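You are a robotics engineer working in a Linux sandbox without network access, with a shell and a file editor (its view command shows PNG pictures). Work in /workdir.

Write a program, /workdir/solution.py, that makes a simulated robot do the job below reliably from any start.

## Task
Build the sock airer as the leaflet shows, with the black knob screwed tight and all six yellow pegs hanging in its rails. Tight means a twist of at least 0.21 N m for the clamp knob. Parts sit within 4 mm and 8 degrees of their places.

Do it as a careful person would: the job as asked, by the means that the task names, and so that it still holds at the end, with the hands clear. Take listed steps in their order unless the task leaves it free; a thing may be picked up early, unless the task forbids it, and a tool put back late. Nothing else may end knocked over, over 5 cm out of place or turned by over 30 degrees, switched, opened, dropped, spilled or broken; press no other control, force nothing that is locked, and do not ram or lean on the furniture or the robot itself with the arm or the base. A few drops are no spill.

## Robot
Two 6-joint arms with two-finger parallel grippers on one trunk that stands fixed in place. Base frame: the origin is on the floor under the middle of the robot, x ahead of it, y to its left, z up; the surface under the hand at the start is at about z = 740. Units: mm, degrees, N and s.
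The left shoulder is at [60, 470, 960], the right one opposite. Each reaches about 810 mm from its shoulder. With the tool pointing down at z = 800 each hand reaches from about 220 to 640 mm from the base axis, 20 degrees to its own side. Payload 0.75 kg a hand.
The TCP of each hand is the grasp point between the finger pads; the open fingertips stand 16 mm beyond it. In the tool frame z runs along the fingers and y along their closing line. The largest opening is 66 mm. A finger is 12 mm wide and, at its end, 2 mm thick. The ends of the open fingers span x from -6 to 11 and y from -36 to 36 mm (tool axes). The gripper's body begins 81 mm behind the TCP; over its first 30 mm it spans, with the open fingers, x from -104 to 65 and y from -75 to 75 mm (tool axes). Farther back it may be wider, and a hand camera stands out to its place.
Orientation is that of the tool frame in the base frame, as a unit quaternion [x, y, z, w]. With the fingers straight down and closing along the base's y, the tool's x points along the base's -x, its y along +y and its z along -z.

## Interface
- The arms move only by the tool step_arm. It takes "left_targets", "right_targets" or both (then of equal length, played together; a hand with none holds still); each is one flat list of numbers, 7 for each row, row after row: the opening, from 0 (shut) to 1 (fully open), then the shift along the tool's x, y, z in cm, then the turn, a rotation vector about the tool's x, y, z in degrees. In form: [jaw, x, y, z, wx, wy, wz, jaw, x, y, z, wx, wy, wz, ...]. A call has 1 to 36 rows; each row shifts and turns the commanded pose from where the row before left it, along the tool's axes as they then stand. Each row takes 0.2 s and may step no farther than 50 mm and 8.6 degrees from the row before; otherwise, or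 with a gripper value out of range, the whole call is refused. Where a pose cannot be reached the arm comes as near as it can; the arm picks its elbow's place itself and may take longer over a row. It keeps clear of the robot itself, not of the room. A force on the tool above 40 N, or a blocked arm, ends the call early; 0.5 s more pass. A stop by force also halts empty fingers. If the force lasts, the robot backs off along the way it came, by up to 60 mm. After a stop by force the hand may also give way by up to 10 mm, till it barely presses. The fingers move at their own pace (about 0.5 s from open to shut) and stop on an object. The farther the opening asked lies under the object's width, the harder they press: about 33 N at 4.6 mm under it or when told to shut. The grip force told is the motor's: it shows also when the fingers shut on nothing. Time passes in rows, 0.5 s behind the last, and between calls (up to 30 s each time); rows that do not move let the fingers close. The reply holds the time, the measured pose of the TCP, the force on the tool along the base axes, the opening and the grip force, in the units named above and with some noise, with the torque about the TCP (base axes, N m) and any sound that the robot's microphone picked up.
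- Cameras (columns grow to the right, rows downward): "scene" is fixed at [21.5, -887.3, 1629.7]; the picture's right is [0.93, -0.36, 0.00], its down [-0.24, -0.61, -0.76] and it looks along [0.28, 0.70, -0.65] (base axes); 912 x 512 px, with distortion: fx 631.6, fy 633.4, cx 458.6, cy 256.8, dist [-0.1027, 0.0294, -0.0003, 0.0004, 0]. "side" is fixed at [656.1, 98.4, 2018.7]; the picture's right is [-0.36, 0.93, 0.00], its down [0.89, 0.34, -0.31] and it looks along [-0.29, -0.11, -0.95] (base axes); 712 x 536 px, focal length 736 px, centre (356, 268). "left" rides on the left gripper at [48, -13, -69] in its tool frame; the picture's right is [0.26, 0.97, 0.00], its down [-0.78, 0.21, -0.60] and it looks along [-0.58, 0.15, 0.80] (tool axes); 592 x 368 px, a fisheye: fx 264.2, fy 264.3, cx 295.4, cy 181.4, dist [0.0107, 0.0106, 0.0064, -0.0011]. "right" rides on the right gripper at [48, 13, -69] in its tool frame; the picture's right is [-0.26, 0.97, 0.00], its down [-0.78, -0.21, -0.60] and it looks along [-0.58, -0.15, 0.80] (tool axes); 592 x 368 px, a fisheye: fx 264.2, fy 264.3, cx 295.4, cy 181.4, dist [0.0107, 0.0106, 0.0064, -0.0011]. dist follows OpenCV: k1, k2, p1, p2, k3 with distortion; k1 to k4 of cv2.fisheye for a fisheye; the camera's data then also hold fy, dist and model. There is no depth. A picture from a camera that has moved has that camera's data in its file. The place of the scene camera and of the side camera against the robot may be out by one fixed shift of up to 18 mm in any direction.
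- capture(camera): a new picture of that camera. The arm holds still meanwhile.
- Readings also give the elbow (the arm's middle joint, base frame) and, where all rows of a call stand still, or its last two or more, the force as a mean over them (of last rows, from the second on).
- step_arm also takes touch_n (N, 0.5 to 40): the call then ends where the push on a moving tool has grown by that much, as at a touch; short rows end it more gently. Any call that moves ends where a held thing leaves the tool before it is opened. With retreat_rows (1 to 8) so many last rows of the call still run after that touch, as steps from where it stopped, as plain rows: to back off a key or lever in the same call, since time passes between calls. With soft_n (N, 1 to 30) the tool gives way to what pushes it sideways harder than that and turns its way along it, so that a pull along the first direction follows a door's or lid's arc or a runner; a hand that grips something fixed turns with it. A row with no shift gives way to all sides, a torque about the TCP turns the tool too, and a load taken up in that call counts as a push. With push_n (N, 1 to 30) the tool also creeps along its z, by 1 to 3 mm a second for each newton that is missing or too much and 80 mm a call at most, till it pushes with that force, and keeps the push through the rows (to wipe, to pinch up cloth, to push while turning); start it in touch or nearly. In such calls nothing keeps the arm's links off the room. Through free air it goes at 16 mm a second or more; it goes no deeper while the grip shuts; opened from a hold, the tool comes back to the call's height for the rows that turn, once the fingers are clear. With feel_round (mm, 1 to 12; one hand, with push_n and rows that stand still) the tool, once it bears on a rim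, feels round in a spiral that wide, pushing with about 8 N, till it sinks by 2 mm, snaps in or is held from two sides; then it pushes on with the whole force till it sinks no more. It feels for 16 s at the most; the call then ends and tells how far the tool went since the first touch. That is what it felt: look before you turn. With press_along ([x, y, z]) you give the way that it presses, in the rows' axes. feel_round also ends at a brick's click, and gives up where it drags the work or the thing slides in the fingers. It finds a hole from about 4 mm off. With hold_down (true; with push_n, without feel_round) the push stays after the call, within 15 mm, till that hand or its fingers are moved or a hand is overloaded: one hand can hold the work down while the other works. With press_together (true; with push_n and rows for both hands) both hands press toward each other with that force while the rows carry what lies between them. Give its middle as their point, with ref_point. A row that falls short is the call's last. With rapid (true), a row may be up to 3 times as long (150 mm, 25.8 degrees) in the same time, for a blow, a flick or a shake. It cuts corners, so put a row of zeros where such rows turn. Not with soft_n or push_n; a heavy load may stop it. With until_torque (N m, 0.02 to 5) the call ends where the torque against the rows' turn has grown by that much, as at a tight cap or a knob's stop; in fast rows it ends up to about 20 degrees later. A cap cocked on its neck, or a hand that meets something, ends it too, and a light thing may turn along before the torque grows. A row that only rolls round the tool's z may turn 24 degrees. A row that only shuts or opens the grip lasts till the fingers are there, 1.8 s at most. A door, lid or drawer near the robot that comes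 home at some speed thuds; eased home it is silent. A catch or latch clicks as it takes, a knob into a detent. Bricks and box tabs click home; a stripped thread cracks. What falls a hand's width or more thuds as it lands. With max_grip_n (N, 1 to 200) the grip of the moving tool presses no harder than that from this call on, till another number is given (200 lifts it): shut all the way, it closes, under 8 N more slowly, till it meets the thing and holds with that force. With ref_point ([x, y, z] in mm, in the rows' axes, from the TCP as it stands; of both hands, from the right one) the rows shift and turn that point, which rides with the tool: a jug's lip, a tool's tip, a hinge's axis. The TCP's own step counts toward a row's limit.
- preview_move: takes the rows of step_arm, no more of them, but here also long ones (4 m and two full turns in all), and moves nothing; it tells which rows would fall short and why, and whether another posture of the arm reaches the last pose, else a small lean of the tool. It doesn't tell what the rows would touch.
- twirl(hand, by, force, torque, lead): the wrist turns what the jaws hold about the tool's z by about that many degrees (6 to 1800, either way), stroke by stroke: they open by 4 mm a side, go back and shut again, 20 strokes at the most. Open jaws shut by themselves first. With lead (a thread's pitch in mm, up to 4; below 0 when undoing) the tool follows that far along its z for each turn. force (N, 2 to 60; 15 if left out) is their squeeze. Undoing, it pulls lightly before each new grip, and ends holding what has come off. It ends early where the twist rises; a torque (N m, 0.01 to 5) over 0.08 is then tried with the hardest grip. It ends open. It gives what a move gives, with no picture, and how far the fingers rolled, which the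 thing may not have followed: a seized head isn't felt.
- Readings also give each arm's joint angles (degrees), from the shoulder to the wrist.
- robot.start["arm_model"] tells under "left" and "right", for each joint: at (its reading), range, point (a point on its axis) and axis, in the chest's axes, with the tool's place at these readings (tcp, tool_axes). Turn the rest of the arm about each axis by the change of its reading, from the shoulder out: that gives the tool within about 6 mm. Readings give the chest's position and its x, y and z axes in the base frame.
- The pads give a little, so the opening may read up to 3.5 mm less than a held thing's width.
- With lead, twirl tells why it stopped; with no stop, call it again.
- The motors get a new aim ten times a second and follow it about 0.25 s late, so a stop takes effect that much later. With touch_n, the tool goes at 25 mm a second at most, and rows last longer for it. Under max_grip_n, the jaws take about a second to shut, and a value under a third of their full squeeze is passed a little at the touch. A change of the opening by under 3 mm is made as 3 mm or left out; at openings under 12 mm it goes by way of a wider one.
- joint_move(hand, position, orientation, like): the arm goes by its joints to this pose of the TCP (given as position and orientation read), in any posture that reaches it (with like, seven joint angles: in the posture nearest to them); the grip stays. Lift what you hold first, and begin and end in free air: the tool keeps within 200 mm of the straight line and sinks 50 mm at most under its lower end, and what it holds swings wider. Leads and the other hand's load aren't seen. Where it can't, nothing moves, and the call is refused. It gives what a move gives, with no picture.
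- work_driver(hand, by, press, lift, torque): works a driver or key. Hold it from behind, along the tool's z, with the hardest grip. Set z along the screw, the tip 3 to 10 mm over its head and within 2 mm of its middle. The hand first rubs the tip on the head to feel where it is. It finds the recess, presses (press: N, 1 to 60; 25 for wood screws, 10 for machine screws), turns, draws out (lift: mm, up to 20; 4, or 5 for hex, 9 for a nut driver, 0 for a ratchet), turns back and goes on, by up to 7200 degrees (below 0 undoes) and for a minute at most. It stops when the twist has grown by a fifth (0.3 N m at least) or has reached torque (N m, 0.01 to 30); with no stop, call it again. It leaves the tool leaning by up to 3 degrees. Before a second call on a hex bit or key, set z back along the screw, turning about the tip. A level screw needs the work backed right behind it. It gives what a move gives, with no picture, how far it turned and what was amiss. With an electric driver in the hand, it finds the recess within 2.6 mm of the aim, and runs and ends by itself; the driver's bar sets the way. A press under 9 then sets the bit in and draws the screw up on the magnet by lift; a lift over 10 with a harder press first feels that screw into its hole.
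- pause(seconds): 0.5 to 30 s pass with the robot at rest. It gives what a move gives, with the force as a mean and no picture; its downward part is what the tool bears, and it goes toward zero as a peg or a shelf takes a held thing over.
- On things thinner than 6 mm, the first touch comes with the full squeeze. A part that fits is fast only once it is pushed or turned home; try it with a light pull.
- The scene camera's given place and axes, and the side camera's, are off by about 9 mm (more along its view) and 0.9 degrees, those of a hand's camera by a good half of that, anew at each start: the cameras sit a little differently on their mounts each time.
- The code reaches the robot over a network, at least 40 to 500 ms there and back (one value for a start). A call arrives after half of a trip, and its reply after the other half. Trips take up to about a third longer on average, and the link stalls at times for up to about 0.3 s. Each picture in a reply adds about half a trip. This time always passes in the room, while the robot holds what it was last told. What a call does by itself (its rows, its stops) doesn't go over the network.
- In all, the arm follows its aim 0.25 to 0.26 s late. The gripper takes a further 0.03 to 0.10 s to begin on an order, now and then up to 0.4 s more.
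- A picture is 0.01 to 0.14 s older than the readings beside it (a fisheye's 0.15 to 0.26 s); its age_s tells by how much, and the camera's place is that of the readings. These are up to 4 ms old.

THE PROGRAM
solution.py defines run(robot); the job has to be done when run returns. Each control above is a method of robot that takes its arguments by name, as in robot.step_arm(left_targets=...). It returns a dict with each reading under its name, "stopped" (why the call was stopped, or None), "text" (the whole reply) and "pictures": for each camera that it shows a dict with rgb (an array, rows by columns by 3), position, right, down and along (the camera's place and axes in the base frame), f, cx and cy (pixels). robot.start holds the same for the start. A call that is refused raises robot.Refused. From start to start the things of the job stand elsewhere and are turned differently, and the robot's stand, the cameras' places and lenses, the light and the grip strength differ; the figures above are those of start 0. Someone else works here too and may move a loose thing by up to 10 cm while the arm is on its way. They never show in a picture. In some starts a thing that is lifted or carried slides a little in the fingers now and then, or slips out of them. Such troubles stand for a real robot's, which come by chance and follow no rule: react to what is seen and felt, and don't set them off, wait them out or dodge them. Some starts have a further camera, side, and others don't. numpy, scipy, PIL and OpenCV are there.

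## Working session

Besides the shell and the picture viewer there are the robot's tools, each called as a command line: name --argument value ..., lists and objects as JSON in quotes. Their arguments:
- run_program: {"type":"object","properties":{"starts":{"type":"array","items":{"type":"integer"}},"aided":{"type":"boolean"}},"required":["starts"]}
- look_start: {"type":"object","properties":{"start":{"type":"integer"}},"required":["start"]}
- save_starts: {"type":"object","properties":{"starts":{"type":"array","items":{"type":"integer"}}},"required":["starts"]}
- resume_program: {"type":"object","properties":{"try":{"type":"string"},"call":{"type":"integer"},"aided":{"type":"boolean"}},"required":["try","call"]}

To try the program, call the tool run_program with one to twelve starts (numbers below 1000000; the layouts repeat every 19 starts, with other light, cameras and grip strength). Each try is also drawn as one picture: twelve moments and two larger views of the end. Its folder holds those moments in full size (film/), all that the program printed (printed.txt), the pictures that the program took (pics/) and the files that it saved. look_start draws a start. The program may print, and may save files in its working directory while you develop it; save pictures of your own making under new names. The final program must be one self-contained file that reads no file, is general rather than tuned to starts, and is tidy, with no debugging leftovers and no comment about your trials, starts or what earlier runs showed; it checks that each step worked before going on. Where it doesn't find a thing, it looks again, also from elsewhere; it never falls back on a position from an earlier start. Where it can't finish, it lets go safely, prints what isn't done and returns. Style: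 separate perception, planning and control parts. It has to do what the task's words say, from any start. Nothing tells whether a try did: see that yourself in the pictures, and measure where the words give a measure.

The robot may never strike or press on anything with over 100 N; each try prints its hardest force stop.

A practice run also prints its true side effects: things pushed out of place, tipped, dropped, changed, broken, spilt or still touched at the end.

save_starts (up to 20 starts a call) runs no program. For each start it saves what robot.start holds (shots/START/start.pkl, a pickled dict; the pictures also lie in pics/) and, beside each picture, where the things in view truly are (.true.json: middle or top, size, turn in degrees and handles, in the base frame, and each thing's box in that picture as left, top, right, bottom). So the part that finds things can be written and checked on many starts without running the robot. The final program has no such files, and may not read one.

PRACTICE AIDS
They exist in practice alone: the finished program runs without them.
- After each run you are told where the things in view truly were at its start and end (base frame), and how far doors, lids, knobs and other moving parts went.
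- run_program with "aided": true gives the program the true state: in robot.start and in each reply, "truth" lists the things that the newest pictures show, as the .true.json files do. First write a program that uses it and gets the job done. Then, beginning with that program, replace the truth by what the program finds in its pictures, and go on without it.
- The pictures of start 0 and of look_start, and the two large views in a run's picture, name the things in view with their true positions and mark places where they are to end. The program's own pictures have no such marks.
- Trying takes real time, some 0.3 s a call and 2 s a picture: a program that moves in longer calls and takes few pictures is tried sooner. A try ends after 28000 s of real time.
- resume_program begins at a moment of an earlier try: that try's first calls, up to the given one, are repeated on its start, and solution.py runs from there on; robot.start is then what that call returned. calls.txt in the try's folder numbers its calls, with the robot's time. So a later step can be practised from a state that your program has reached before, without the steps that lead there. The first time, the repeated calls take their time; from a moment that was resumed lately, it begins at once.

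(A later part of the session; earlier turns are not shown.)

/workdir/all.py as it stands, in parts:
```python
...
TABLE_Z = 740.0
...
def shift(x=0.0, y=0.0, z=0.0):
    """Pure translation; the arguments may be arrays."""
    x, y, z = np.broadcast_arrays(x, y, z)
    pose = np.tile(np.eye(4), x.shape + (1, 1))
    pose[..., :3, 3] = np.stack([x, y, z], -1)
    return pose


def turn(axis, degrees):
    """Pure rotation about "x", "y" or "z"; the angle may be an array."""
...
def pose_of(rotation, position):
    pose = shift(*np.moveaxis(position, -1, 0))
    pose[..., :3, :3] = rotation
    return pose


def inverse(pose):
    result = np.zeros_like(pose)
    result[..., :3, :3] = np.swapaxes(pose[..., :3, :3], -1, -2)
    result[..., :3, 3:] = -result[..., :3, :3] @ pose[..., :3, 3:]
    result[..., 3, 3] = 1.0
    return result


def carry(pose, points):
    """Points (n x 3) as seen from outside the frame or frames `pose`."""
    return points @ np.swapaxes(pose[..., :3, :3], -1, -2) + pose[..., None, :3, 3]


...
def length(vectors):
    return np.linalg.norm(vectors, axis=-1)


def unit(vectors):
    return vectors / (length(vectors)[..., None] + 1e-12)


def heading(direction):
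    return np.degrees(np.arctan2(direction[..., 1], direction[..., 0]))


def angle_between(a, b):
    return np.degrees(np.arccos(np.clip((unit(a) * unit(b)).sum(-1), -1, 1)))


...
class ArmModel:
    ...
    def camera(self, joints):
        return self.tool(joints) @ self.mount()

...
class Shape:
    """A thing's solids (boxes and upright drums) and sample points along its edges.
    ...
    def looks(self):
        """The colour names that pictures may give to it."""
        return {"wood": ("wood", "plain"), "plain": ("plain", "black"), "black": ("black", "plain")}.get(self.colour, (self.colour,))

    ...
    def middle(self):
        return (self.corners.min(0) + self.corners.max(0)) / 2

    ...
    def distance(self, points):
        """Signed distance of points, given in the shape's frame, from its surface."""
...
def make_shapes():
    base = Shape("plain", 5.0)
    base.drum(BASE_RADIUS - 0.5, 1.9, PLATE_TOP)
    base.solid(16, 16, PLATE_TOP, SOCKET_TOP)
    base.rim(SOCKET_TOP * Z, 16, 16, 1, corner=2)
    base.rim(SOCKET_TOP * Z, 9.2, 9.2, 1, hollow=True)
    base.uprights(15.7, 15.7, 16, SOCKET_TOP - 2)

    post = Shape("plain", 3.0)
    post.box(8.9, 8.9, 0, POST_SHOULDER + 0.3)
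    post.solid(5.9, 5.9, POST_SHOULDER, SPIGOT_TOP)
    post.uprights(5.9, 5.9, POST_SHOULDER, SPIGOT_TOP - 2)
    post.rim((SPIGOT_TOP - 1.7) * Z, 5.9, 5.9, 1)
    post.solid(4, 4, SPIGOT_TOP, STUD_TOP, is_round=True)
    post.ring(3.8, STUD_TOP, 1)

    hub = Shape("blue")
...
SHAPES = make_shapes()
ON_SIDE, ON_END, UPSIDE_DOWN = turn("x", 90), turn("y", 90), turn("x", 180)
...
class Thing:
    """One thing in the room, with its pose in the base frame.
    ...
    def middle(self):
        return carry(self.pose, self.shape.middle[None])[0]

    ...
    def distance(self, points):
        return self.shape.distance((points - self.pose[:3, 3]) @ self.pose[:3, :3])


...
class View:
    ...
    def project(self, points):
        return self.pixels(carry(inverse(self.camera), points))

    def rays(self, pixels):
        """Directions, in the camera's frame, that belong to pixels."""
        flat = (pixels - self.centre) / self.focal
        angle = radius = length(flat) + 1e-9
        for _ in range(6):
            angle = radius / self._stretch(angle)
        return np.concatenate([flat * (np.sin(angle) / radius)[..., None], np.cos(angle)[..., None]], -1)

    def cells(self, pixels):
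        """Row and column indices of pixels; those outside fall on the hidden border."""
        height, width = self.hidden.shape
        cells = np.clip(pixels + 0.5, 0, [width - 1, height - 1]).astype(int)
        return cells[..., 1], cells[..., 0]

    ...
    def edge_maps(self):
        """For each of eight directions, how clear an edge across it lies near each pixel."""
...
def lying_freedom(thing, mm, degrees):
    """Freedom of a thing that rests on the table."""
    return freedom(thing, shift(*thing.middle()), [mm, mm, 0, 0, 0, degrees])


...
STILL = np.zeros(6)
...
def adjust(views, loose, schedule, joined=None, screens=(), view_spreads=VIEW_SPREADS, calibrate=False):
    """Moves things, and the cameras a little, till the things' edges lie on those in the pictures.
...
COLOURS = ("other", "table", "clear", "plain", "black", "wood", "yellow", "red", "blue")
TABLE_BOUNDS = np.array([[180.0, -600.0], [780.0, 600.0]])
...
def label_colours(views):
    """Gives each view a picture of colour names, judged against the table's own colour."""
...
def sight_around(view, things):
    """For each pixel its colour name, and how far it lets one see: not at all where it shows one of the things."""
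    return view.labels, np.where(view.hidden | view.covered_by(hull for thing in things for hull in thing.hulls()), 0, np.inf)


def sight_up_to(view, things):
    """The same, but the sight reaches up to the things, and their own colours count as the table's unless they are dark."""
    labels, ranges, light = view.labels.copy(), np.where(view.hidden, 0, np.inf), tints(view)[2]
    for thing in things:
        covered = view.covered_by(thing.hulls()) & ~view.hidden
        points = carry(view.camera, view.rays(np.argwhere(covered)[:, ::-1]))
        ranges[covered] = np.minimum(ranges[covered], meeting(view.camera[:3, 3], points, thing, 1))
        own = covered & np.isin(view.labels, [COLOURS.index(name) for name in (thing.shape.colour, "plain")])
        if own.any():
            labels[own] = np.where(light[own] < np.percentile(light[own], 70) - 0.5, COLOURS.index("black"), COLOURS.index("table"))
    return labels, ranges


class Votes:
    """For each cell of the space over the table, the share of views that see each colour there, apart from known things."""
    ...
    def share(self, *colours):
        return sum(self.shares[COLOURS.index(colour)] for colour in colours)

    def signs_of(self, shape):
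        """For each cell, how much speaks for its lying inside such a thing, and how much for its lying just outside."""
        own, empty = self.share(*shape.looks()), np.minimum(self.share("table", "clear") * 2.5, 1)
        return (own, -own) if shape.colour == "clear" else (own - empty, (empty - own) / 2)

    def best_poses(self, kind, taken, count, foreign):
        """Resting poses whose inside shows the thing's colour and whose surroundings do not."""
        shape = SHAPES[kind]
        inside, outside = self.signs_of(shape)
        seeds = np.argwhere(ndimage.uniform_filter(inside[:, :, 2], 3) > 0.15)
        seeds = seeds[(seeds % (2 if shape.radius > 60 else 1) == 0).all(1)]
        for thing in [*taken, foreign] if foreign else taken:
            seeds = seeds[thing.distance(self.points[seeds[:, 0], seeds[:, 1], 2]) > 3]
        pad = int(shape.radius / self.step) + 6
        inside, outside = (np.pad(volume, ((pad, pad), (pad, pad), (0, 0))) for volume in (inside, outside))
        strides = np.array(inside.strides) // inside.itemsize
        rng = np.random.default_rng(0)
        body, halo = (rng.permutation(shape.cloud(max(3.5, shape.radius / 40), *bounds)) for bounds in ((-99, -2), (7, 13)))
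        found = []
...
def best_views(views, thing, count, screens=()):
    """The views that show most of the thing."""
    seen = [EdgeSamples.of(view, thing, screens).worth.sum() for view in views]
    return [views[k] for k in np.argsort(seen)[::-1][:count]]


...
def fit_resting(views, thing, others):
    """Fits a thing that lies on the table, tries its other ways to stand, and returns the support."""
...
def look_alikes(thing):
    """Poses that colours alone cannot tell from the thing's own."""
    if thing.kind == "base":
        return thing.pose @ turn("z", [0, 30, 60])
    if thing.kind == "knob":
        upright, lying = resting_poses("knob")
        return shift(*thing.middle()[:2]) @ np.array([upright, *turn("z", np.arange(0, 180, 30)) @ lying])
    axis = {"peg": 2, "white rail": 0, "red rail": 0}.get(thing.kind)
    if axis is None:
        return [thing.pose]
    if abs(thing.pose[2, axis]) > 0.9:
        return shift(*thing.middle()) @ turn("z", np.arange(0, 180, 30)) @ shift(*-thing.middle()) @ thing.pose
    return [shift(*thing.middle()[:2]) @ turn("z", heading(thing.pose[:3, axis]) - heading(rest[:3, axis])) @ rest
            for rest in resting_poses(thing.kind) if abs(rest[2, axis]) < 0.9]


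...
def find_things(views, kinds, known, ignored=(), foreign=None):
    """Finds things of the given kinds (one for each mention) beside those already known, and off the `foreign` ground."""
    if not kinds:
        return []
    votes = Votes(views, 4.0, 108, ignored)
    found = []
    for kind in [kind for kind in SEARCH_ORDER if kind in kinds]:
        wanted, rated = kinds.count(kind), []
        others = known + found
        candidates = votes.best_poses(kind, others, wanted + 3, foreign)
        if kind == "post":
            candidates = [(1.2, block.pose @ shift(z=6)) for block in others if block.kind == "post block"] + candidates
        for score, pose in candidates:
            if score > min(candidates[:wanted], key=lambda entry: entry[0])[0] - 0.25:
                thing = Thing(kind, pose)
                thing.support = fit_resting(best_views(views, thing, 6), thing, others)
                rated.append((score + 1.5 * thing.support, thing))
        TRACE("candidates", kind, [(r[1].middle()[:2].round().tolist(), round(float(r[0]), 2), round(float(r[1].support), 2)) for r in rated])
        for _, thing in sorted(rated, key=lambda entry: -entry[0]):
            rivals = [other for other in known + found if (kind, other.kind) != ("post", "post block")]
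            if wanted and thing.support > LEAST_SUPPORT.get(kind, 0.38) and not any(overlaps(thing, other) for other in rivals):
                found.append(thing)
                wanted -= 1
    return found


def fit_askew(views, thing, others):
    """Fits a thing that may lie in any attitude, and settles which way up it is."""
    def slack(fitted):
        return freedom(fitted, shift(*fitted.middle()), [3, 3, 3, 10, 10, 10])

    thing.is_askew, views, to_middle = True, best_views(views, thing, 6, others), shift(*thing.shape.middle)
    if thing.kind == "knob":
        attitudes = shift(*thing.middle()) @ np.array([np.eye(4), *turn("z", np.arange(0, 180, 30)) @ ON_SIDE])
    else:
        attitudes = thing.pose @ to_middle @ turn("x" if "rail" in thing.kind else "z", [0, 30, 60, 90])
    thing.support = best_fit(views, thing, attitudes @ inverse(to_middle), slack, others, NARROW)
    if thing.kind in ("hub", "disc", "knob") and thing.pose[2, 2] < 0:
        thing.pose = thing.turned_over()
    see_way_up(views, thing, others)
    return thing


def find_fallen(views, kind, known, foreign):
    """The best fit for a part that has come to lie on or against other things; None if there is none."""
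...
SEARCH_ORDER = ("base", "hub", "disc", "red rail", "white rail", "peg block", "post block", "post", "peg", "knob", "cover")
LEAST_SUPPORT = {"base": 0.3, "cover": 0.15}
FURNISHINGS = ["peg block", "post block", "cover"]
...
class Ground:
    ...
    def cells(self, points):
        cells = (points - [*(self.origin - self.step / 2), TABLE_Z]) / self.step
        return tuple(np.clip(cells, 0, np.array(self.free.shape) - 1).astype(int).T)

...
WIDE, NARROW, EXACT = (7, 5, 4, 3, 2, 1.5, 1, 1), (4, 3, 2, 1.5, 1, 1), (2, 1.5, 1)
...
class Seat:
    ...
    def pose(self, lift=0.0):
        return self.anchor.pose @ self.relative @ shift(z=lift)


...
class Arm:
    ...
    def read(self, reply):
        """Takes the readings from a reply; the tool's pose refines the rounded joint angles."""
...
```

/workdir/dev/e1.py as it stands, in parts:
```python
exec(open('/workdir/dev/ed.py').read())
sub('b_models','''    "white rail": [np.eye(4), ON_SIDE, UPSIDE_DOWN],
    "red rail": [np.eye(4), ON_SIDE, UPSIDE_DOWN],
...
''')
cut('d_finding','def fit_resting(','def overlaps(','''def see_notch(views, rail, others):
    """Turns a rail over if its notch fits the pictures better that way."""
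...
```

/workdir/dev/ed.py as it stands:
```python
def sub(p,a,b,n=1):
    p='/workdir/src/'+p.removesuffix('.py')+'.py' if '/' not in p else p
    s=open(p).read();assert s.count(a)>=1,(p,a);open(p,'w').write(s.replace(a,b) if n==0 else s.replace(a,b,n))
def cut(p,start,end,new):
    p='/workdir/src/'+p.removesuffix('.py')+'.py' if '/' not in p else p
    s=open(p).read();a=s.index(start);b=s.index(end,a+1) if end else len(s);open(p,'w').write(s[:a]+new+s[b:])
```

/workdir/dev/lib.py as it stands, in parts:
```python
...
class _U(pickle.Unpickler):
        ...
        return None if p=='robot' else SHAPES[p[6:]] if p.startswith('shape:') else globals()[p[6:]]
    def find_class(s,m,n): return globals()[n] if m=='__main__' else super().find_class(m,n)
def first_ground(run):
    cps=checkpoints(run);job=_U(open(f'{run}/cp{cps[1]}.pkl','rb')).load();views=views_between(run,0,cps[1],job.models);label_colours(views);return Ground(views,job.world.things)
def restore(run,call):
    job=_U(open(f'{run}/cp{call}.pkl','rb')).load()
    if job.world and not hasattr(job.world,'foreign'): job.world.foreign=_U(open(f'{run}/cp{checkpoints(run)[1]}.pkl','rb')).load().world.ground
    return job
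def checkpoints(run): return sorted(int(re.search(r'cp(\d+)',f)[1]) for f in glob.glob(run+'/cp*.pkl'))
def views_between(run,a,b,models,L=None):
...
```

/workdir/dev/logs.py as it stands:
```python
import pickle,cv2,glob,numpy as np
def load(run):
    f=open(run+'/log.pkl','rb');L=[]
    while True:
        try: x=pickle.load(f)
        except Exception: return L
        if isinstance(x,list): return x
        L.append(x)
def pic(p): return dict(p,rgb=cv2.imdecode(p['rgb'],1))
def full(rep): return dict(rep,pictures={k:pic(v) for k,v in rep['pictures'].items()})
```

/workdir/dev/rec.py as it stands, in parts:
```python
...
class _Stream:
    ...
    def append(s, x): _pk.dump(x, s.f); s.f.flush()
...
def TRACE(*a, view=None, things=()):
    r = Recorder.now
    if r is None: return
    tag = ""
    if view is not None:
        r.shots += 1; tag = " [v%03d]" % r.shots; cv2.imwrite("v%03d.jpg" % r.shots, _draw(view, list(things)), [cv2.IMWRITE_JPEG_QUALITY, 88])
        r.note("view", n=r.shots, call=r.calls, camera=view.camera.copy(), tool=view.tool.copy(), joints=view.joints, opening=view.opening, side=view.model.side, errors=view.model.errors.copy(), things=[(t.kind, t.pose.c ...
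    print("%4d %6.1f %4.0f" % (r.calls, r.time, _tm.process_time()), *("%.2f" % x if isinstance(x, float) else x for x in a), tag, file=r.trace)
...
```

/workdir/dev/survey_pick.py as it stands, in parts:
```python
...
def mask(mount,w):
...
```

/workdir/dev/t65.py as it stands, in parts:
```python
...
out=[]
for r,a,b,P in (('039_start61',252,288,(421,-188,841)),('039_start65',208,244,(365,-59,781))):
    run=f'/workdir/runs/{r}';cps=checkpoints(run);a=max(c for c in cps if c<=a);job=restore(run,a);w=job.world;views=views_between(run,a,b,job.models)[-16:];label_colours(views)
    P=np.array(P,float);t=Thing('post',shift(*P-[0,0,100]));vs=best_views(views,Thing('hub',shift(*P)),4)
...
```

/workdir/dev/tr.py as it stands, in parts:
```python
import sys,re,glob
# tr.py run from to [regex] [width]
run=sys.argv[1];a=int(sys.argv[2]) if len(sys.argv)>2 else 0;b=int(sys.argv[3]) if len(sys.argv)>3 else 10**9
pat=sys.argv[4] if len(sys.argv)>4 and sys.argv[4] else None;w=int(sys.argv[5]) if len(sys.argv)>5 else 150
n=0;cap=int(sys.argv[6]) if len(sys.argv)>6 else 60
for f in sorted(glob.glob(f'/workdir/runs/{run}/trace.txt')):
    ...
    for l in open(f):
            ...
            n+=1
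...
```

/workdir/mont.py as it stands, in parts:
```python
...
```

```bash
cd /workdir/dev; export OMP_NUM_THREADS=1; python tr.py 039_start72 0 1400 'INJECT post|post has|fallen post|candidates post ' 200 8; cat > t66.py <<'E'
import lib
from lib import *
def prep(r,a,b):
    run=f'/workdir/runs/{r}';cps=checkpoints(run);a=max(c for c in cps if c<=a);job=restore(run,a);w=job.world;views=views_between(run,a,b,job.models)[-16:];label_colours(views)
    w2=restore(run,min(c for c in cps if c>=b)).world
    return views,[t for t in w2.things if t.kind!='post'],w.foreign or first_ground(run)
def straight_edges(view,known):
    lines=cv2.createLineSegmentDetector().detect(view.image.mean(-1).astype(np.uint8))[0].reshape(-1,2,2)
    lines=lines[(length(lines[:,0]-lines[:,1])>20)&~view.hidden[view.cells(lines.mean(1))]]
    return view.rays(lines)@view.camera[:3,:3].T
if __name__=='__main__':
  for r,a,b,P in (('039_start61',252,288,(421,-188,841)),('039_start65',208,244,(365,-59,781))):
    views,known,foreign=prep(r,a,b);t0=time.time()
    E=[straight_edges(v,known) for v in views];print([len(e) for e in E])
    bars=[]
    for (v,a),(u,b) in itertools.combinations(zip(views,E),2):
        n=unit(np.cross(b[:,0],b[:,1]));m=unit(np.cross(a[:,0],a[:,1]))
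        depth=(n@(u.camera-v.camera)[:3,3])[:,None,None]/(np.einsum('bi,aki->bak',n,a)+1e-9)
        ends=v.camera[:3,3]+depth[...,None]*a
        mid=ends.mean(2)
        ok=(depth.min(-1)>80)&(np.abs(n@m.T)<.94)&(np.abs(length(ends[:,:,0]-ends[:,:,1])-100)<65)&(np.abs(mid[...,2]-TABLE_Z-90)<90)
        ok&=angle_between(mid-u.camera[:3,3],b.sum(1)[:,None])<angle_between(b[:,0],b[:,1])[:,None]/2
        ok&=((mid[...,:2]>TABLE_BOUNDS[0])&(mid[...,:2]<TABLE_BOUNDS[1])).all(-1)
        bars.append(ends[ok])
    bars=np.concatenate(bars);print(len(bars),time.time()-t0)
    pts=np.linspace(bars[:,0],bars[:,1],7,axis=1)
    gaps=np.min([foreign.distance(pts.reshape(-1,3)).reshape(pts.shape[:2])+3]+[t.distance(pts) for t in known],0)
    keep=(np.median(gaps,1)>4)&(gaps.min(1)>-2);pts=pts[keep];print(len(pts))
    S=np.zeros(len(pts));N=np.zeros(len(pts))
    for v in views:
        px=v.project(pts);maps=v.edge_maps();cells=v.cells(px);d=np.round((heading(px[:,-1]-px[:,0])+90)/22.5).astype(int)%8
        S+=(maps[(d[:,None],*cells)]-.25).mean(1)*np.minimum(length(px[:,-1]-px[:,0])/60,1)*(~v.hidden[cells]).mean(1)
    print(time.time()-t0)
    for k in range(14):
        i=S.argmax();p=pts[i];dd=unit(p[-1]-p[0]);print(round(S[i],2),p[3].round(),dd,round(length(p[-1]-p[0])),'OK' if length(np.cross(p[3]-P,dd))<18 else '')
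        S[length(np.cross(pts-p[3],dd)).max(1)<25]=-9
E
python t66.py
```

```text
37 candidates post block [([622.0, -318.0], 1.86, 0.55)]
37 candidates post block [([620.0, -318.0], 2.18, 0.76)]
37 candidates post [([620.0, -318.0], 2.28, 0.72)]
200 INJECT post [529.08 -194.39 930.8 ]
202 TROUBLE the post has slid in the fingers ['step', 'add_part', 'seat', 'insert', 'look_past_load', 'travel_to', 'set_opening', 'play', 'check_hold']
[88, 74, 97, 71, 108, 85, 110, 77, 102, 91, 86, 97, 81, 96, 95, 85]
7758 0.6866734027862549
5890
2.8891303539276123
5.79 [ 612. -245.  797.] [ 0.5  -0.    0.86] 118 
5.61 [584. 104. 753.] [-0.01 -1.    0.  ] 127 
4.95 [339. 161. 762.] [-1.    0.07  0.01] 114 
4.85 [396. 324. 740.] [-1.   -0.02 -0.01] 125 
4.4 [481. 123. 763.] [ 1.   -0.06 -0.01] 105 
3.95 [588. 257. 751.] [1.   0.05 0.05] 114 
3.93 [468. 215. 750.] [-1.   -0.04  0.01] 81 
3.5 [ 413. -234.  758.] [ 0.04 -1.   -0.05] 121 
3.25 [647. 188. 832.] [-0.55 -0.07 -0.83] 85 
3.23 [ 604. -213.  796.] [-0.56  0.14 -0.82] 79 
3.18 [248. 128. 741.] [-0.01 -1.   -0.01] 114 
3.12 [ 698. -546.  746.] [-0.99 -0.1  -0.06] 131 
2.97 [586. -32. 843.] [ 0.02 -0.04 -1.  ] 148 
2.92 [490. 202. 780.] [ 1.   -0.01  0.05] 114 
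[106, 73, 81, 63, 85, 82, 106, 93, 108, 100, 95, 112, 75, 110, 101, 120]
7153 0.7691507339477539
5690
3.954972267150879
5.61 [570. 168. 744.] [-0.99 -0.16  0.02] 120 
4.21 [299. 109. 740.] [-0.01 -1.    0.  ] 109 
4.07 [518. 280. 745.] [-0.98  0.2  -0.01] 115 
4.01 [548. 206. 752.] [ 0.99  0.16 -0.02] 105 
3.98 [523. 244. 761.] [ 0.98 -0.18 -0.03] 90 
3.93 [636.  91. 765.] [-0.01 -1.    0.02] 90 
3.93 [ 445. -157.  747.] [-0.13 -0.99 -0.02] 126 
3.82 [639. 418. 740.] [-1. -0. -0.] 119 
3.64 [345. -68. 791.] [-0.69 -0.71  0.16] 117 OK
3.64 [557. 176. 769.] [ 0.99  0.15 -0.01] 109 
3.44 [ 674. -172.  790.] [ 0.51 -0.14  0.85] 104 
3.28 [ 430. -164.  781.] [ 0.14  0.99 -0.02] 137 
3.19 [482. 228. 793.] [-0.99  0.    0.13] 124 
3.17 [391. -46. 765.] [-0.76 -0.64  0.11] 94 OK
```

```bash
cd /workdir/dev; export OMP_NUM_THREADS=1; cat > t67.py <<'E'
import lib
from t66 import *
from multiprocessing import Pool
def one(arg):
    r,a,b,P,k=arg
    def signs_of(self,shape):
        own,bare=self.share("plain","wood","black"),self.share("table","clear")
        return own-np.minimum(k*bare,1),(np.minimum(2.5*bare,1)-own)/2
    Votes.signs_of=signs_of;out=[f'--- {r} {a} k={k}']
    lib.TRACE=lambda *x,**k:out.append(str(x)[:420]) if x[0] in('candidates','fallen') else 0
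    views,known,foreign=prep(r,a,b)
    find_things(views,['post'],known,known,foreign)
    find_fallen(views,'post',known,foreign)
    return '\n'.join(out)
if __name__=='__main__':
  with Pool(2) as p:
    for r in p.imap(one,[(*c,k) for k in (1,1.6) for c in (('039_start61',252,288,(421,-188,841)),('039_start65',208,244,(365,-59,781)))]): print(r,flush=True)
E
python t67.py
```

```text
--- 039_start61 252 k=1
('candidates', 'post', [([464.0, -329.0], 1.45, 0.17)])
('fallen', 'post', [([436.0, -457.0, 922.0], 0.65, 0.2), ([441.0, -461.0, 942.0], 0.61, 0.18), ([277.0, -374.0, 827.0], 0.54, 0.21), ([288.0, -6.0, 841.0], 0.53, 0.09), ([274.0, -387.0, 855.0], 0.52, 0.18), ([280.0, -384.0, 848.0], 0.5, 0.18), ([593.0, 314.0, 803.0], 0.5, 0.1), ([592.0, 316.0, 809.0], 0.5, 0.13), ([605.0, 314.0, 815.0], 0.49, 0.12), ([292.0, 312.0, 813.0], 0.49, 0.12)])
--- 039_start65 208 k=1
('candidates', 'post', [([566.0, -256.0], 1.49, 0.19)])
('fallen', 'post', [([365.0, -61.0, 781.0], 0.59, 0.36), ([314.0, -131.0, 798.0], 0.57, 0.19), ([359.0, -61.0, 816.0], 0.57, 0.18), ([390.0, -77.0, 791.0], 0.55, 0.2), ([381.0, -46.0, 788.0], 0.55, 0.21), ([316.0, -127.0, 798.0], 0.55, 0.19), ([319.0, -123.0, 798.0], 0.54, 0.2), ([386.0, -44.0, 790.0], 0.54, 0.28), ([330.0, -96.0, 785.0], 0.54, 0.2), ([383.0, -47.0, 793.0], 0.54, 0.22)])
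--- 039_start61 252 k=1.6
('candidates', 'post', [([464.0, -329.0], 1.45, 0.17)])
('fallen', 'post', [([443.0, -460.0, 901.0], 0.48, 0.17), ([406.0, -250.0, 753.0], 0.39, 0.32), ([278.0, -381.0, 850.0], 0.38, 0.18), ([436.0, -453.0, 900.0], 0.38, 0.22), ([487.0, 230.0, 746.0], 0.38, 0.23), ([410.0, -209.0, 761.0], 0.36, 0.27), ([409.0, -254.0, 761.0], 0.36, 0.31), ([405.0, -244.0, 759.0], 0.36, 0.26), ([409.0, -246.0, 756.0], 0.35, 0.24), ([409.0, -278.0, 758.0], 0.34, 0.29)])
--- 039_start65 208 k=1.6
('candidates', 'post', [([566.0, -256.0], 1.49, 0.19)])
('fallen', 'post', [([359.0, -61.0, 816.0], 0.43, 0.17), ([363.0, -63.0, 780.0], 0.42, 0.34), ([314.0, -130.0, 798.0], 0.41, 0.18), ([307.0, -134.0, 840.0], 0.39, 0.2), ([433.0, -145.0, 754.0], 0.38, 0.33), ([309.0, -133.0, 842.0], 0.38, 0.21), ([363.0, -63.0, 781.0], 0.38, 0.39), ([328.0, -101.0, 786.0], 0.38, 0.19), ([355.0, -65.0, 827.0], 0.37, 0.17), ([314.0, -142.0, 829.0], 0.37, 0.18)])
```

```bash
cd /workdir/dev; export OMP_NUM_THREADS=1; cat > t68.py <<'E'
import lib
from t66 import *
views,known,foreign=prep('039_start61',252,288)
P=np.array([421,-188,740.]);pts=P+np.outer(np.arange(6,160,16),Z)
print(foreign.distance(pts),foreign.is_open[foreign.cells(pts)],min(t.distance(pts).min() for t in known))
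for sight in (sight_around,sight_up_to):
    V=Votes(views,4.,160,known,sight);idx=tuple(np.round((pts-V.origin)/4).astype(int).T)
    for c in ('table','clear','plain','wood','black'): print(c,V.share(c)[idx])
t=Thing('post',shift(*P));vs=best_views(views,t,6,known)
for yaw in range(0,90,15):
    t=Thing('post',shift(*P)@turn('z',yaw));print(yaw,adjust(vs,{t:lying_freedom(t,5,12)},NARROW,screens=known,view_spreads=STILL)[t],t.pose[:2,3],heading(t.pose[:3,0]))
E
python t68.py
```

```text
[  7.  23.  39.  55.  71.  87. 103. 119. 135. 151.] [ True  True  True  True  True  True  True  True  True False] 16.65560913129434
table [0.81 0.79 0.43 0.43 0.28 0.   0.   0.   0.   0.  ]
clear [0. 0. 0. 0. 0. 0. 0. 0. 0. 0.]
plain [0.12 0.14 0.11 0.11 0.34 0.7  0.71 0.33 0.33 0.92]
wood [0.   0.   0.4  0.4  0.34 0.23 0.22 0.51 0.52 0.  ]
black [0. 0. 0. 0. 0. 0. 0. 0. 0. 0.]
table [0.83 0.76 0.62 0.63 0.43 0.27 0.28 0.39 0.37 0.12]
clear [0. 0. 0. 0. 0. 0. 0. 0. 0. 0.]
plain [0.1  0.09 0.07 0.07 0.27 0.36 0.36 0.1  0.1  0.5 ]
wood [0.   0.   0.26 0.26 0.26 0.33 0.32 0.46 0.48 0.  ]
black [0.   0.1  0.   0.   0.   0.   0.   0.   0.   0.34]
0 0.5867915645110021 [ 421.8 -185.1] 23.406259928351965
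15 0.5904339111715577 [ 421.65 -185.11] 23.523705148293946
30 0.5922390743925969 [ 421.57 -185.1 ] 23.64852335865698
45 0.5882211068066701 [ 421.46 -185.08] 23.806392210639288
60 0.4829532997902583 [ 422.43 -185.71] 61.06939863524088
75 0.4636190355573077 [ 419.95 -187.08] 85.75063102278904
```

```bash
cd /workdir/dev; export OMP_NUM_THREADS=1; cat > bars.py <<'E'
def straight_edges(views):
    """Both ends of the straight stretches of edge over the table on which two views agree."""
    def rays_to_ends(view):
        lines = cv2.createLineSegmentDetector().detect(view.image.mean(-1).astype(np.uint8))[0].reshape(-1, 2, 2)
        lines = lines[(length(lines[:, 0] - lines[:, 1]) > 16) & ~view.hidden[view.cells(lines.mean(1))]]
        return view.camera[:3, 3], view.rays(lines) @ view.camera[:3, :3].T

    found = []
    for (eye, rays), (other_eye, others) in itertools.combinations(map(rays_to_ends, views), 2):
        planes, other_planes = (unit(np.cross(ends[:, 0], ends[:, 1])) for ends in (rays, others))
        depths = (other_planes @ (other_eye - eye)) / (rays @ other_planes.T + 1e-9)
        ends = np.moveaxis(eye + depths[..., None] * rays[:, :, None], 1, 2)
        agree = angle_between(ends.mean(2) - other_eye, others.sum(1)) < angle_between(others[:, 0], others[:, 1]) / 2
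        found.append(ends[agree & (depths.min(1) > 80) & (np.abs(planes @ other_planes.T) < 0.94)])
    ends = np.concatenate(found)
    is_over_table = ((ends > [*TABLE_BOUNDS[0], TABLE_Z - 5]) & (ends < [*TABLE_BOUNDS[1], TABLE_Z + 250])).all((1, 2))
    return ends[is_over_table & (np.abs(length(ends[:, 0] - ends[:, 1]) - 95) < 70)]


def post_guesses(views, known, foreign, count):
    """Poses for the post, which mirrors the colours around it: bars whose two sides show as edges in many views."""
    ends = straight_edges(views)
    ways = unit(ends[:, 1] - ends[:, 0])
    frames = pose_of(Rotation.from_rotvec(unit(ways + Z) * np.pi).as_matrix(), ends.mean(1))
    frames = (frames[:, None] @ turn("z", np.arange(0, 360, 45)) @ shift(8.9, 8.9)).reshape(-1, 4, 4)
    stations = np.outer(np.arange(-10, 11) * 12.5, Z)
    points = carry(frames, stations).astype(np.float32)
    room = functools.reduce(np.minimum, (thing.distance(points) for thing in known), foreign.distance(points.reshape(-1, 3)).reshape(-1, 21))
    frames, points, room = (array[room[:, 9:12].min(1) > 5] for array in (frames, points, room))
    print(len(ends),len(frames))
    sides = np.where(room > 3, 0.0, -9)[None].repeat(1, 0)[0]
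    for view in views:
        maps, ranges = view.edge_maps(), sight_up_to(view, known)[1]
        sights = points - view.camera[:3, 3].astype(np.float32)
        across = 10.5 * unit(np.cross(sights[:, 10], frames[:, :3, 2]))[:, None].astype(np.float32)
        left, right = view.project(points + across), view.project(points - across)
        normals = np.round((heading(left[:, 12] - left[:, 8]) + 90) / 22.5).astype(int)[:, None] % 8
        both = np.sqrt(maps[(normals, *view.cells(left))] * maps[(normals, *view.cells(right))])
        sides += (both - 0.15) * (length(sights) < ranges[view.cells((left + right) / 2)]) * np.minimum(length(left - right) / 16, 1)
    scores = np.lib.stride_tricks.sliding_window_view(sides, 12, 1).mean(-1)
    chosen = []
    for _ in range(count):
        k, first = np.unravel_index(scores.argmax(), scores.shape)
        foot, top = stations[first] - 6 * Z, stations[first + 11] + 6 * Z
        chosen.append((scores.max(), frames[k] @ shift(*foot)))
        chosen.append((scores.max(), frames[k] @ shift(*top) @ UPSIDE_DOWN))
        scores[length(carry(inverse(frames[k]), points[:, [7, 13]])[..., :2]).max(1) < 14] = -9
    return chosen
E
cat > t69.py <<'E'
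import lib
from t66 import *
exec(open('bars.py').read())
from multiprocessing import Pool
def one(arg):
    r,a,b,P=arg;views,known,foreign=prep(r,a,b);t0=time.time();out=[f'--- {r} {P}']
    g=post_guesses(views,known,foreign,6);out.append(str(time.time()-t0))
    for s,p in g:
        t=Thing('post',p);m=t.middle();fit_askew(views,t,known);out.append(f'{s:.2f} {m.round()} {p[:3,2]} -> {t.middle().round()} {t.support:.2f}')
    return '\n'.join(out)
if __name__=='__main__':
  with Pool(2) as p:
    for r in p.imap(one,(('039_start61',252,288,(421,-188,841)),('039_start65',208,244,(365,-59,781)))): print(r,flush=True)
E
/usr/bin/time -f %MkB python t69.py
```

```text
bash: /usr/bin/time: No such file or directory
```

```bash
cd /workdir/dev; export OMP_NUM_THREADS=1; python t69.py
```

```text
--- 039_start61 (421, -188, 841)
31.142950773239136
4.31 [441. 139. 764.] [ 1.   -0.05 -0.02] -> [441. 141. 759.] 0.40
4.31 [388. 142. 765.] [-1.    0.05  0.02] -> [388. 144. 760.] 0.33
4.05 [561. 237. 764.] [ 1.    0.04 -0.  ] -> [561. 239. 756.] 0.37
4.05 [508. 235. 765.] [-1.   -0.04  0.  ] -> [510. 235. 756.] 0.40
3.52 [448. 135. 772.] [ 0.99 -0.11  0.1 ] -> [448. 138. 766.] 0.31
3.52 [396. 141. 766.] [-0.99  0.11 -0.1 ] -> [398. 142. 762.] 0.36
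3.33 [578.  17. 754.] [-0.   -1.   -0.04] -> [578.  18. 756.] 0.31
3.33 [578.  70. 756.] [0.   1.   0.04] -> [579.  71. 756.] 0.31
3.01 [549. 215. 756.] [ 1.    0.04 -0.  ] -> [549. 219. 745.] 0.25
3.01 [497. 213. 756.] [-1.   -0.04  0.  ] -> [498. 216. 751.] 0.15
3.00 [475. 218. 773.] [-1.   -0.04  0.01] -> [477. 221. 776.] 0.21
3.00 [528. 220. 773.] [ 1.    0.04 -0.01] -> [530. 223. 773.] 0.25
--- 039_start65 (365, -59, 781)
29.539912700653076
5.65 [550. 183. 763.] [0.99 0.16 0.01] -> [553. 185. 756.] 0.45
5.65 [498. 175. 763.] [-0.99 -0.16 -0.01] -> [502. 176. 756.] 0.37
3.90 [487. 185. 768.] [-1.   -0.03  0.06] -> [490. 184. 768.] 0.27
3.90 [539. 186. 765.] [ 1.    0.03 -0.06] -> [537. 186. 763.] 0.34
3.89 [498. 178. 775.] [-0.98 -0.15  0.15] -> [498. 177. 770.] 0.27
3.89 [550. 185. 768.] [ 0.98  0.15 -0.15] -> [551. 185. 764.] 0.34
3.69 [353. -74. 784.] [-0.69 -0.71  0.15] -> [353. -73. 783.] 0.52
3.69 [389. -37. 776.] [ 0.69  0.71 -0.15] -> [388. -37. 776.] 0.49
3.53 [529. 255. 764.] [ 0.97 -0.23  0.03] -> [530. 258. 757.] 0.30
3.53 [478. 267. 762.] [-0.97  0.23 -0.03] -> [475. 268. 757.] 0.50
3.36 [342. -84. 778.] [-0.71 -0.7  -0.03] -> [344. -83. 779.] 0.38
3.36 [380. -47. 780.] [0.71 0.7  0.03] -> [379. -47. 779.] 0.44
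15425 102487
16009 101592
```

```bash
cd /workdir/dev; export OMP_NUM_THREADS=1; python - <<'E'
exec(open('ed.py').read())
f='./bars.py'
sub(f,'def straight_edges(views):','def straight_edges(views, masks):')
sub(f,'def rays_to_ends(view):','def rays_to_ends(view, mask):')
sub(f,'~view.hidden[view.cells(lines.mean(1))]','~mask[view.cells(lines.mean(1))]')
sub(f,'map(rays_to_ends, views)','map(rays_to_ends, views, masks)')
sub(f,'    ends = straight_edges(views)\n','    masks = [sight_around(view, known)[1] == 0 for view in views]\n    ends = straight_edges(views, masks)\n')
sub(f,'''    for view in views:
        maps, ranges = view.edge_maps(), sight_up_to(view, known)[1]
''','''    for view, mask in zip(views, masks):
        maps = view.edge_maps() * ~mask
''')
sub(f,'(both - 0.15) * (length(sights) < ranges[view.cells((left + right) / 2)]) *','both *')
E
python t69.py
```

```text
--- 039_start61 (421, -188, 841)
19.683441638946533
4.87 [578.   5. 754.] [-0.   -1.   -0.04] -> [577.   4. 747.] 0.29
4.87 [578.  57. 756.] [0.   1.   0.04] -> [575.  57. 759.] 0.26
4.38 [573.  18. 767.] [-0.01 -1.    0.  ] -> [576.  17. 762.] 0.25
4.38 [574.  71. 767.] [ 0.01  1.   -0.  ] -> [577.  70. 761.] 0.27
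3.34 [ 615. -137.  825.] [-0.49 -0.01 -0.87] -> [ 615. -135.  827.] 0.27
3.34 [ 641. -136.  871.] [0.49 0.01 0.87] -> [ 642. -137.  870.] 0.24
3.32 [618. -28. 865.] [ 0.18 -0.84 -0.52] -> [620. -27. 864.] 0.30
3.32 [609.  15. 892.] [-0.18  0.84  0.52] -> [609.  16. 892.] 0.24
3.32 [577.  43. 780.] [-0.   -1.   -0.01] -> [577.  45. 776.] 0.26
3.32 [577.  96. 781.] [0.   1.   0.01] -> [578.  95. 781.] 0.21
3.31 [603. -80. 861.] [ 0.12 -0.88 -0.46] -> [604. -79. 860.] 0.24
3.31 [597. -34. 886.] [-0.12  0.88  0.46] -> [598. -33. 885.] 0.22
--- 039_start65 (365, -59, 781)
19.468300819396973
4.05 [631. -34. 755.] [ 0.01 -1.   -0.02] -> [633. -34. 754.] 0.37
4.05 [630.  18. 755.] [-0.01  1.    0.02] -> [632.  18. 755.] 0.38
3.69 [628. -65. 768.] [-0.01 -1.    0.01] -> [627. -61. 770.] 0.35
3.69 [628. -12. 767.] [ 0.01  1.   -0.01] -> [629. -13. 770.] 0.33
3.22 [621. -13. 783.] [ 0.01 -1.   -0.01] -> [620. -13. 781.] 0.37
3.22 [620.  39. 783.] [-0.01  1.    0.01] -> [620.  39. 782.] 0.36
2.78 [643. -74. 777.] [-0.01 -1.    0.  ] -> [642. -73. 778.] 0.27
2.78 [643. -21. 777.] [ 0.01  1.   -0.  ] -> [641. -22. 777.] 0.27
2.70 [636. -58. 805.] [ 0.21 -0.86 -0.47] -> [635. -54. 804.] 0.24
2.70 [625. -13. 829.] [-0.21  0.86  0.47] -> [624. -13. 830.] 0.18
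2.67 [619. -94. 792.] [ 0.14 -0.65 -0.75] -> [620. -97. 791.] 0.28
2.67 [612. -60. 831.] [-0.14  0.65  0.75] -> [612. -62. 830.] 0.27
10049 59608
9004 56855
```

```bash
cd /workdir/dev; export OMP_NUM_THREADS=1; python - <<'E'
exec(open('ed.py').read())
f='./bars.py'
sub(f,'        sides += both *','        both *= np.all([view.labels[view.cells(a + 0.35 * (a - b))] == COLOURS.index("table") for a, b in ((left, right), (right, left))], 0)\n        sides += both *')
sub(f,'''~mask[view.cells(lines.mean(1))]]''','''~mask[view.cells(lines.mean(1))]]
        lines = lines[ndimage.maximum_filter(view.labels == COLOURS.index("table"), 9)[view.cells(lines.mean(1))]]''')
E
python t69.py
```

```text
--- 039_start61 (421, -188, 841)
5.500762939453125
1.52 [ 627. -404.  744.] [-0.97  0.25 -0.01] -> [ 626. -405.  748.] 0.24
1.52 [ 678. -417.  745.] [ 0.97 -0.25  0.01] -> [ 677. -415.  746.] 0.20
1.33 [ 517. -168.  745.] [0.99 0.16 0.  ] -> [ 517. -168.  744.] 0.19
1.33 [ 465. -176.  745.] [-0.99 -0.16 -0.  ] -> [ 466. -178.  744.] 0.27
1.24 [ 465. -166.  783.] [-0.22 -0.28 -0.93] -> [ 464. -167.  783.] 0.18
1.24 [ 477. -152.  832.] [0.22 0.28 0.93] -> [ 476. -152.  832.] 0.19
1.21 [ 423. -182.  808.] [ 0.01  0.03 -1.  ] -> [ 421. -185.  808.] 0.47
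1.21 [ 422. -184.  861.] [-0.01 -0.03  1.  ] -> [ 421. -186.  860.] 0.41
1.05 [ 703. -309.  746.] [ 0.98 -0.2  -0.01] -> [ 704. -309.  745.] 0.21
1.05 [ 651. -298.  746.] [-0.98  0.2   0.01] -> [ 652. -297.  748.] 0.15
0.99 [ 433. -162.  795.] [ 0.01  0.02 -1.  ] -> [ 434. -163.  794.] 0.22
0.99 [ 433. -163.  847.] [-0.01 -0.02  1.  ] -> [ 433. -162.  848.] 0.22
--- 039_start65 (365, -59, 781)
4.435779809951782
0.93 [ 437. -272.  840.] [-0.19 -0.69 -0.7 ] -> [ 442. -271.  837.] 0.15
0.93 [ 447. -236.  877.] [0.19 0.69 0.7 ] -> [ 446. -237.  876.] 0.18
0.89 [ 603. -371.  782.] [-0.58 -0.74 -0.33] -> [ 603. -370.  783.] 0.14
0.89 [ 633. -332.  800.] [0.58 0.74 0.33] -> [ 632. -332.  799.] 0.13
0.81 [ 470. -225.  849.] [-0.37 -0.68 -0.64] -> [ 470. -223.  850.] 0.25
0.81 [ 489. -189.  882.] [0.37 0.68 0.64] -> [ 490. -188.  881.] 0.24
0.74 [ 625. -228.  806.] [-0.51  0.71  0.49] -> [ 627. -229.  805.] 0.17
0.74 [ 652. -266.  780.] [ 0.51 -0.71 -0.49] -> [ 651. -265.  778.] 0.14
0.71 [572.  30. 953.] [ 0.02 -0.93 -0.36] -> [572.  31. 953.] 0.21
0.71 [570.  79. 972.] [-0.02  0.93  0.36] -> [571.  80. 972.] 0.22
0.69 [602.  10. 906.] [ 0.09 -0.9  -0.44] -> [603.  10. 904.] 0.23
0.69 [598.  57. 929.] [-0.09  0.9   0.44] -> [599.  57. 928.] 0.23
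1107 6572
998 6308
```

```bash
cd /workdir/dev; export OMP_NUM_THREADS=1; python - <<'E'
exec(open('ed.py').read())
sub('b_models','''        return {"wood": ("wood", "plain"), "plain": ("plain", "black"), "black": ("black", "plain")}.get(self.colour, (self.colour,))''','''        return {"wood": ("wood", "plain"), "plain": ("plain", "black"), "black": ("black", "plain"),
                "metal": ("plain", "black", "wood")}.get(self.colour, (self.colour,))''')
sub('b_models','post = Shape("plain", 3.0)','post = Shape("metal", 3.0)')
sub('d_finding','for name in (thing.shape.colour, "plain")]','for name in (thing.shape.looks()[0], "plain")]')
sub('d_finding','''        own, empty = self.share(*shape.looks()), np.minimum(self.share("table", "clear") * 2.5, 1)
        return (own, -own) if shape.colour == "clear" else (own - empty, (empty - own) / 2)
''','''        own, bare = self.share(*shape.looks()), self.share("table", "clear")
        if shape.colour == "clear":
            return own, -own
        empty = np.minimum(2.5 * bare, 1)
        return own - (bare if shape.colour == "metal" else empty), (empty - own) / 2  # Metal mirrors the table in some views.
''')
sub('d_finding','''        seeds = np.argwhere(ndimage.uniform_filter(inside[:, :, 2], 3) > 0.15)
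''','''        seeds = np.argwhere(ndimage.uniform_filter(inside[:, :, [2, -1] if kind == "post" else [2]].max(2), 3) > 0.15)
''')
sub('d_finding','''    else:
        attitudes = thing.pose @ to_middle @ turn("x" if "rail" in thing.kind else "z", [0, 30, 60, 90])
''','''    elif thing.kind == "post":
        attitudes = thing.pose @ to_middle @ np.array([end @ turn("z", roll) for end in (np.eye(4), UPSIDE_DOWN) for roll in (0, 30, 60)])
    else:
        attitudes = thing.pose @ to_middle @ turn("x" if "rail" in thing.kind else "z", [0, 30, 60, 90])
''')
sub('d_finding','LEAST_SUPPORT = {"base": 0.3, "cover": 0.15}','LEAST_SUPPORT = {"base": 0.3, "knob": 0.34, "cover": 0.15}')
sub('d_finding','''    axis = {"peg": 2, "white rail": 0, "red rail": 0}.get(thing.kind)
''','''    if thing.kind == "post" and thing.pose[2, 2] > 0.9:
        return thing.pose @ turn("z", [0, 30, 60])
    axis = {"peg": 2, "white rail": 0, "red rail": 0}.get(thing.kind)
''')
E
cat > t67.py <<'E'
import lib
from t66 import *
from multiprocessing import Pool
def one(arg):
    r,a,b,P=arg;out=[f'--- {r} {P}']
    lib.TRACE=lambda *x,**k:out.append(str(x)[:420]) if x[0] in('candidates','fallen') else 0
    views,known,foreign=prep(r,a,b);t0=time.time()
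    for t in known: t.shape=SHAPES[t.kind]
    find_things(views,['post'],known,(),foreign);find_things(views,['post'],known,known,foreign);out.append(str(time.time()-t0))
    t=find_fallen(views,'post',known,foreign)
    if t: out.append(f'{t.middle()} {t.pose[:3,2]}')
    return '\n'.join(out)
if __name__=='__main__':
  with Pool(2) as p:
    for r in p.imap(one,(('039_start61',252,288,(421,-188,841)),('039_start65',208,244,(365,-59,781)),('039_start61',300,336,(421,-188,841)),('039_start65',255,292,(365,-59,781)))): print(r,flush=True)
E
python t67.py
```

```text
--- 039_start61 (421, -188, 841)
('candidates', 'post', [([464.0, -329.0], 1.45, 0.17)])
('candidates', 'post', [([464.0, -329.0], 1.45, 0.17)])
7.559337139129639
('fallen', 'post', [([436.0, -458.0, 923.0], 0.65, 0.2), ([441.0, -461.0, 942.0], 0.61, 0.18), ([277.0, -374.0, 827.0], 0.54, 0.21), ([286.0, -6.0, 841.0], 0.53, 0.1), ([274.0, -387.0, 855.0], 0.52, 0.18), ([280.0, -384.0, 848.0], 0.5, 0.18), ([593.0, 314.0, 803.0], 0.5, 0.1), ([592.0, 316.0, 809.0], 0.5, 0.13), ([605.0, 314.0, 815.0], 0.49, 0.12), ([292.0, 312.0, 813.0], 0.49, 0.12)])
--- 039_start65 (365, -59, 781)
('candidates', 'post', [([566.0, -257.0], 1.5, 0.2)])
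('candidates', 'post', [([566.0, -257.0], 1.5, 0.2)])
7.617849588394165
('fallen', 'post', [([364.0, -62.0, 781.0], 0.59, 0.59), ([315.0, -128.0, 798.0], 0.57, 0.19), ([359.0, -61.0, 816.0], 0.57, 0.18), ([390.0, -77.0, 791.0], 0.55, 0.2), ([381.0, -46.0, 788.0], 0.55, 0.21), ([316.0, -126.0, 795.0], 0.55, 0.19), ([321.0, -123.0, 802.0], 0.54, 0.23), ([386.0, -44.0, 790.0], 0.54, 0.28), ([330.0, -96.0, 785.0], 0.54, 0.2), ([383.0, -47.0, 793.0], 0.54, 0.22)])
[363.58 -61.77 781.25] [-0.69 -0.71  0.15]
--- 039_start61 (421, -188, 841)
('candidates', 'post', [([465.0, -330.0], 1.45, 0.17)])
('candidates', 'post', [([465.0, -330.0], 1.45, 0.17)])
8.670125722885132
('fallen', 'post', [([496.0, 220.0, 750.0], 0.55, 0.27), ([285.0, -8.0, 840.0], 0.54, 0.11), ([274.0, -381.0, 841.0], 0.53, 0.2), ([601.0, 312.0, 813.0], 0.51, 0.13), ([276.0, -374.0, 829.0], 0.51, 0.21), ([596.0, 315.0, 809.0], 0.5, 0.1), ([293.0, 315.0, 817.0], 0.5, 0.1), ([592.0, 314.0, 804.0], 0.49, 0.1), ([603.0, 314.0, 811.0], 0.49, 0.12), ([288.0, -13.0, 834.0], 0.49, 0.11)])
--- 039_start65 (365, -59, 781)
('candidates', 'post', [([565.0, -256.0], 1.5, 0.2)])
('candidates', 'post', [([565.0, -256.0], 1.5, 0.2)])
11.951344013214111
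('fallen', 'post', [([374.0, -51.0, 801.0], 0.6, 0.22), ([371.0, -52.0, 803.0], 0.59, 0.21), ([363.0, -62.0, 780.0], 0.59, 0.69), ([358.0, -60.0, 819.0], 0.57, 0.19), ([390.0, -45.0, 805.0], 0.56, 0.24), ([378.0, -50.0, 787.0], 0.56, 0.28), ([363.0, -61.0, 783.0], 0.56, 0.36), ([368.0, -59.0, 792.0], 0.55, 0.32), ([381.0, -47.0, 791.0], 0.55, 0.2), ([379.0, -47.0, 797.0], 0.54, 0.22)])
[363.33 -62.06 780.38] [-0.69 -0.7   0.16]
```

```bash
cd /workdir/dev; export OMP_NUM_THREADS=1; python - <<'E'
exec(open('ed.py').read())
cut('d_finding','''        if kind == "post":
            candidates = [(1.2''','''        TRACE("candidates"''','''        candidates = [(score, pose) for score, pose in candidates if score > candidates[:wanted][-1][0] - 0.25]
        if kind == "post":
            candidates += [(1.2, block.pose @ shift(z=6)) for block in others if block.kind == "post block"]
        for score, pose in candidates:
            thing = Thing(kind, pose)
            thing.support = fit_resting(best_views(views, thing, 6), thing, others)
            rated.append((score + 1.5 * thing.support, thing))
''')
sub('d_finding','votes.best_poses(kind, others, wanted + 3, foreign)','votes.best_poses(kind, others, wanted + (7 if kind == "post" else 3), foreign)')
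E
sed -i 's/t=find_fallen(views,.post.,known,foreign)/t=None/' t67.py; python t67.py
```

```text
--- 039_start61 (421, -188, 841)
('candidates', 'post', [([646.0, -561.0], 1.26, 0.27), ([613.0, -571.0], 1.33, 0.34), ([238.0, 106.0], 1.04, 0.16), ([238.0, 131.0], 1.01, 0.14), ([670.0, -562.0], 1.18, 0.26), ([238.0, 154.0], 1.01, 0.15), ([238.0, 57.0], 1.01, 0.15), ([702.0, -555.0], 1.1, 0.21), ([464.0, -329.0], 1.45, 0.17)])
('candidates', 'post', [([646.0, -561.0], 1.26, 0.27), ([613.0, -571.0], 1.33, 0.34), ([238.0, 106.0], 1.04, 0.16), ([670.0, -562.0], 1.18, 0.26), ([238.0, 131.0], 1.01, 0.14), ([238.0, 57.0], 1.02, 0.15), ([243.0, -422.0], 1.08, 0.2), ([238.0, 154.0], 1.01, 0.15), ([464.0, -329.0], 1.45, 0.17)])
16.55343246459961
--- 039_start65 (365, -59, 781)
('candidates', 'post', [([285.0, -80.0], 1.07, 0.19), ([285.0, 81.0], 1.13, 0.22), ([285.0, 107.0], 1.13, 0.22), ([285.0, 168.0], 1.13, 0.22), ([285.0, -110.0], 1.05, 0.17), ([284.0, 144.0], 1.11, 0.21), ([285.0, 190.0], 1.16, 0.24), ([285.0, -145.0], 1.08, 0.19), ([566.0, -257.0], 1.5, 0.2)])
('candidates', 'post', [([350.0, -72.0], 1.1, 0.16), ([420.0, -15.0], 1.11, 0.19), ([285.0, 120.0], 1.13, 0.22), ([285.0, 168.0], 1.14, 0.22), ([284.0, 144.0], 1.12, 0.21), ([285.0, 190.0], 1.17, 0.24), ([285.0, -123.0], 1.07, 0.18), ([285.0, 212.0], 1.07, 0.18), ([566.0, -257.0], 1.5, 0.2)])
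12.349944114685059
--- 039_start61 (421, -188, 841)
('candidates', 'post', [([642.0, -561.0], 1.23, 0.25), ([604.0, -570.0], 1.33, 0.33), ([668.0, -562.0], 1.16, 0.24), ([242.0, -418.0], 1.07, 0.19), ([239.0, 128.0], 1.03, 0.17), ([243.0, -446.0], 1.1, 0.22), ([239.0, 105.0], 1.07, 0.2), ([239.0, 65.0], 1.03, 0.18), ([465.0, -330.0], 1.45, 0.17)])
('candidates', 'post', [([642.0, -561.0], 1.23, 0.25), ([604.0, -570.0], 1.33, 0.33), ([668.0, -562.0], 1.17, 0.24), ([242.0, -418.0], 1.09, 0.19), ([243.0, -446.0], 1.12, 0.22), ([239.0, 128.0], 1.03, 0.17), ([239.0, 46.0], 1.04, 0.18), ([243.0, -395.0], 1.06, 0.19), ([465.0, -330.0], 1.45, 0.17)])
11.187036275863647
--- 039_start65 (365, -59, 781)
('candidates', 'post', [([284.0, -97.0], 1.03, 0.16), ([285.0, -146.0], 1.11, 0.21), ([284.0, -123.0], 1.03, 0.16), ([286.0, -504.0], 1.21, 0.28), ([285.0, -61.0], 1.16, 0.24), ([285.0, -200.0], 1.08, 0.19), ([285.0, -168.0], 1.09, 0.2), ([761.0, -463.0], 1.15, 0.24), ([565.0, -256.0], 1.5, 0.2)])
('candidates', 'post', [([350.0, -72.0], 1.13, 0.18), ([421.0, -14.0], 1.06, 0.17), ([285.0, -146.0], 1.11, 0.21), ([436.0, -449.0], 1.09, 0.19), ([285.0, -123.0], 1.09, 0.2), ([285.0, -200.0], 1.08, 0.19), ([284.0, -97.0], 1.03, 0.16), ([286.0, -504.0], 1.21, 0.28), ([565.0, -256.0], 1.5, 0.2)])
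10.17039942741394
```

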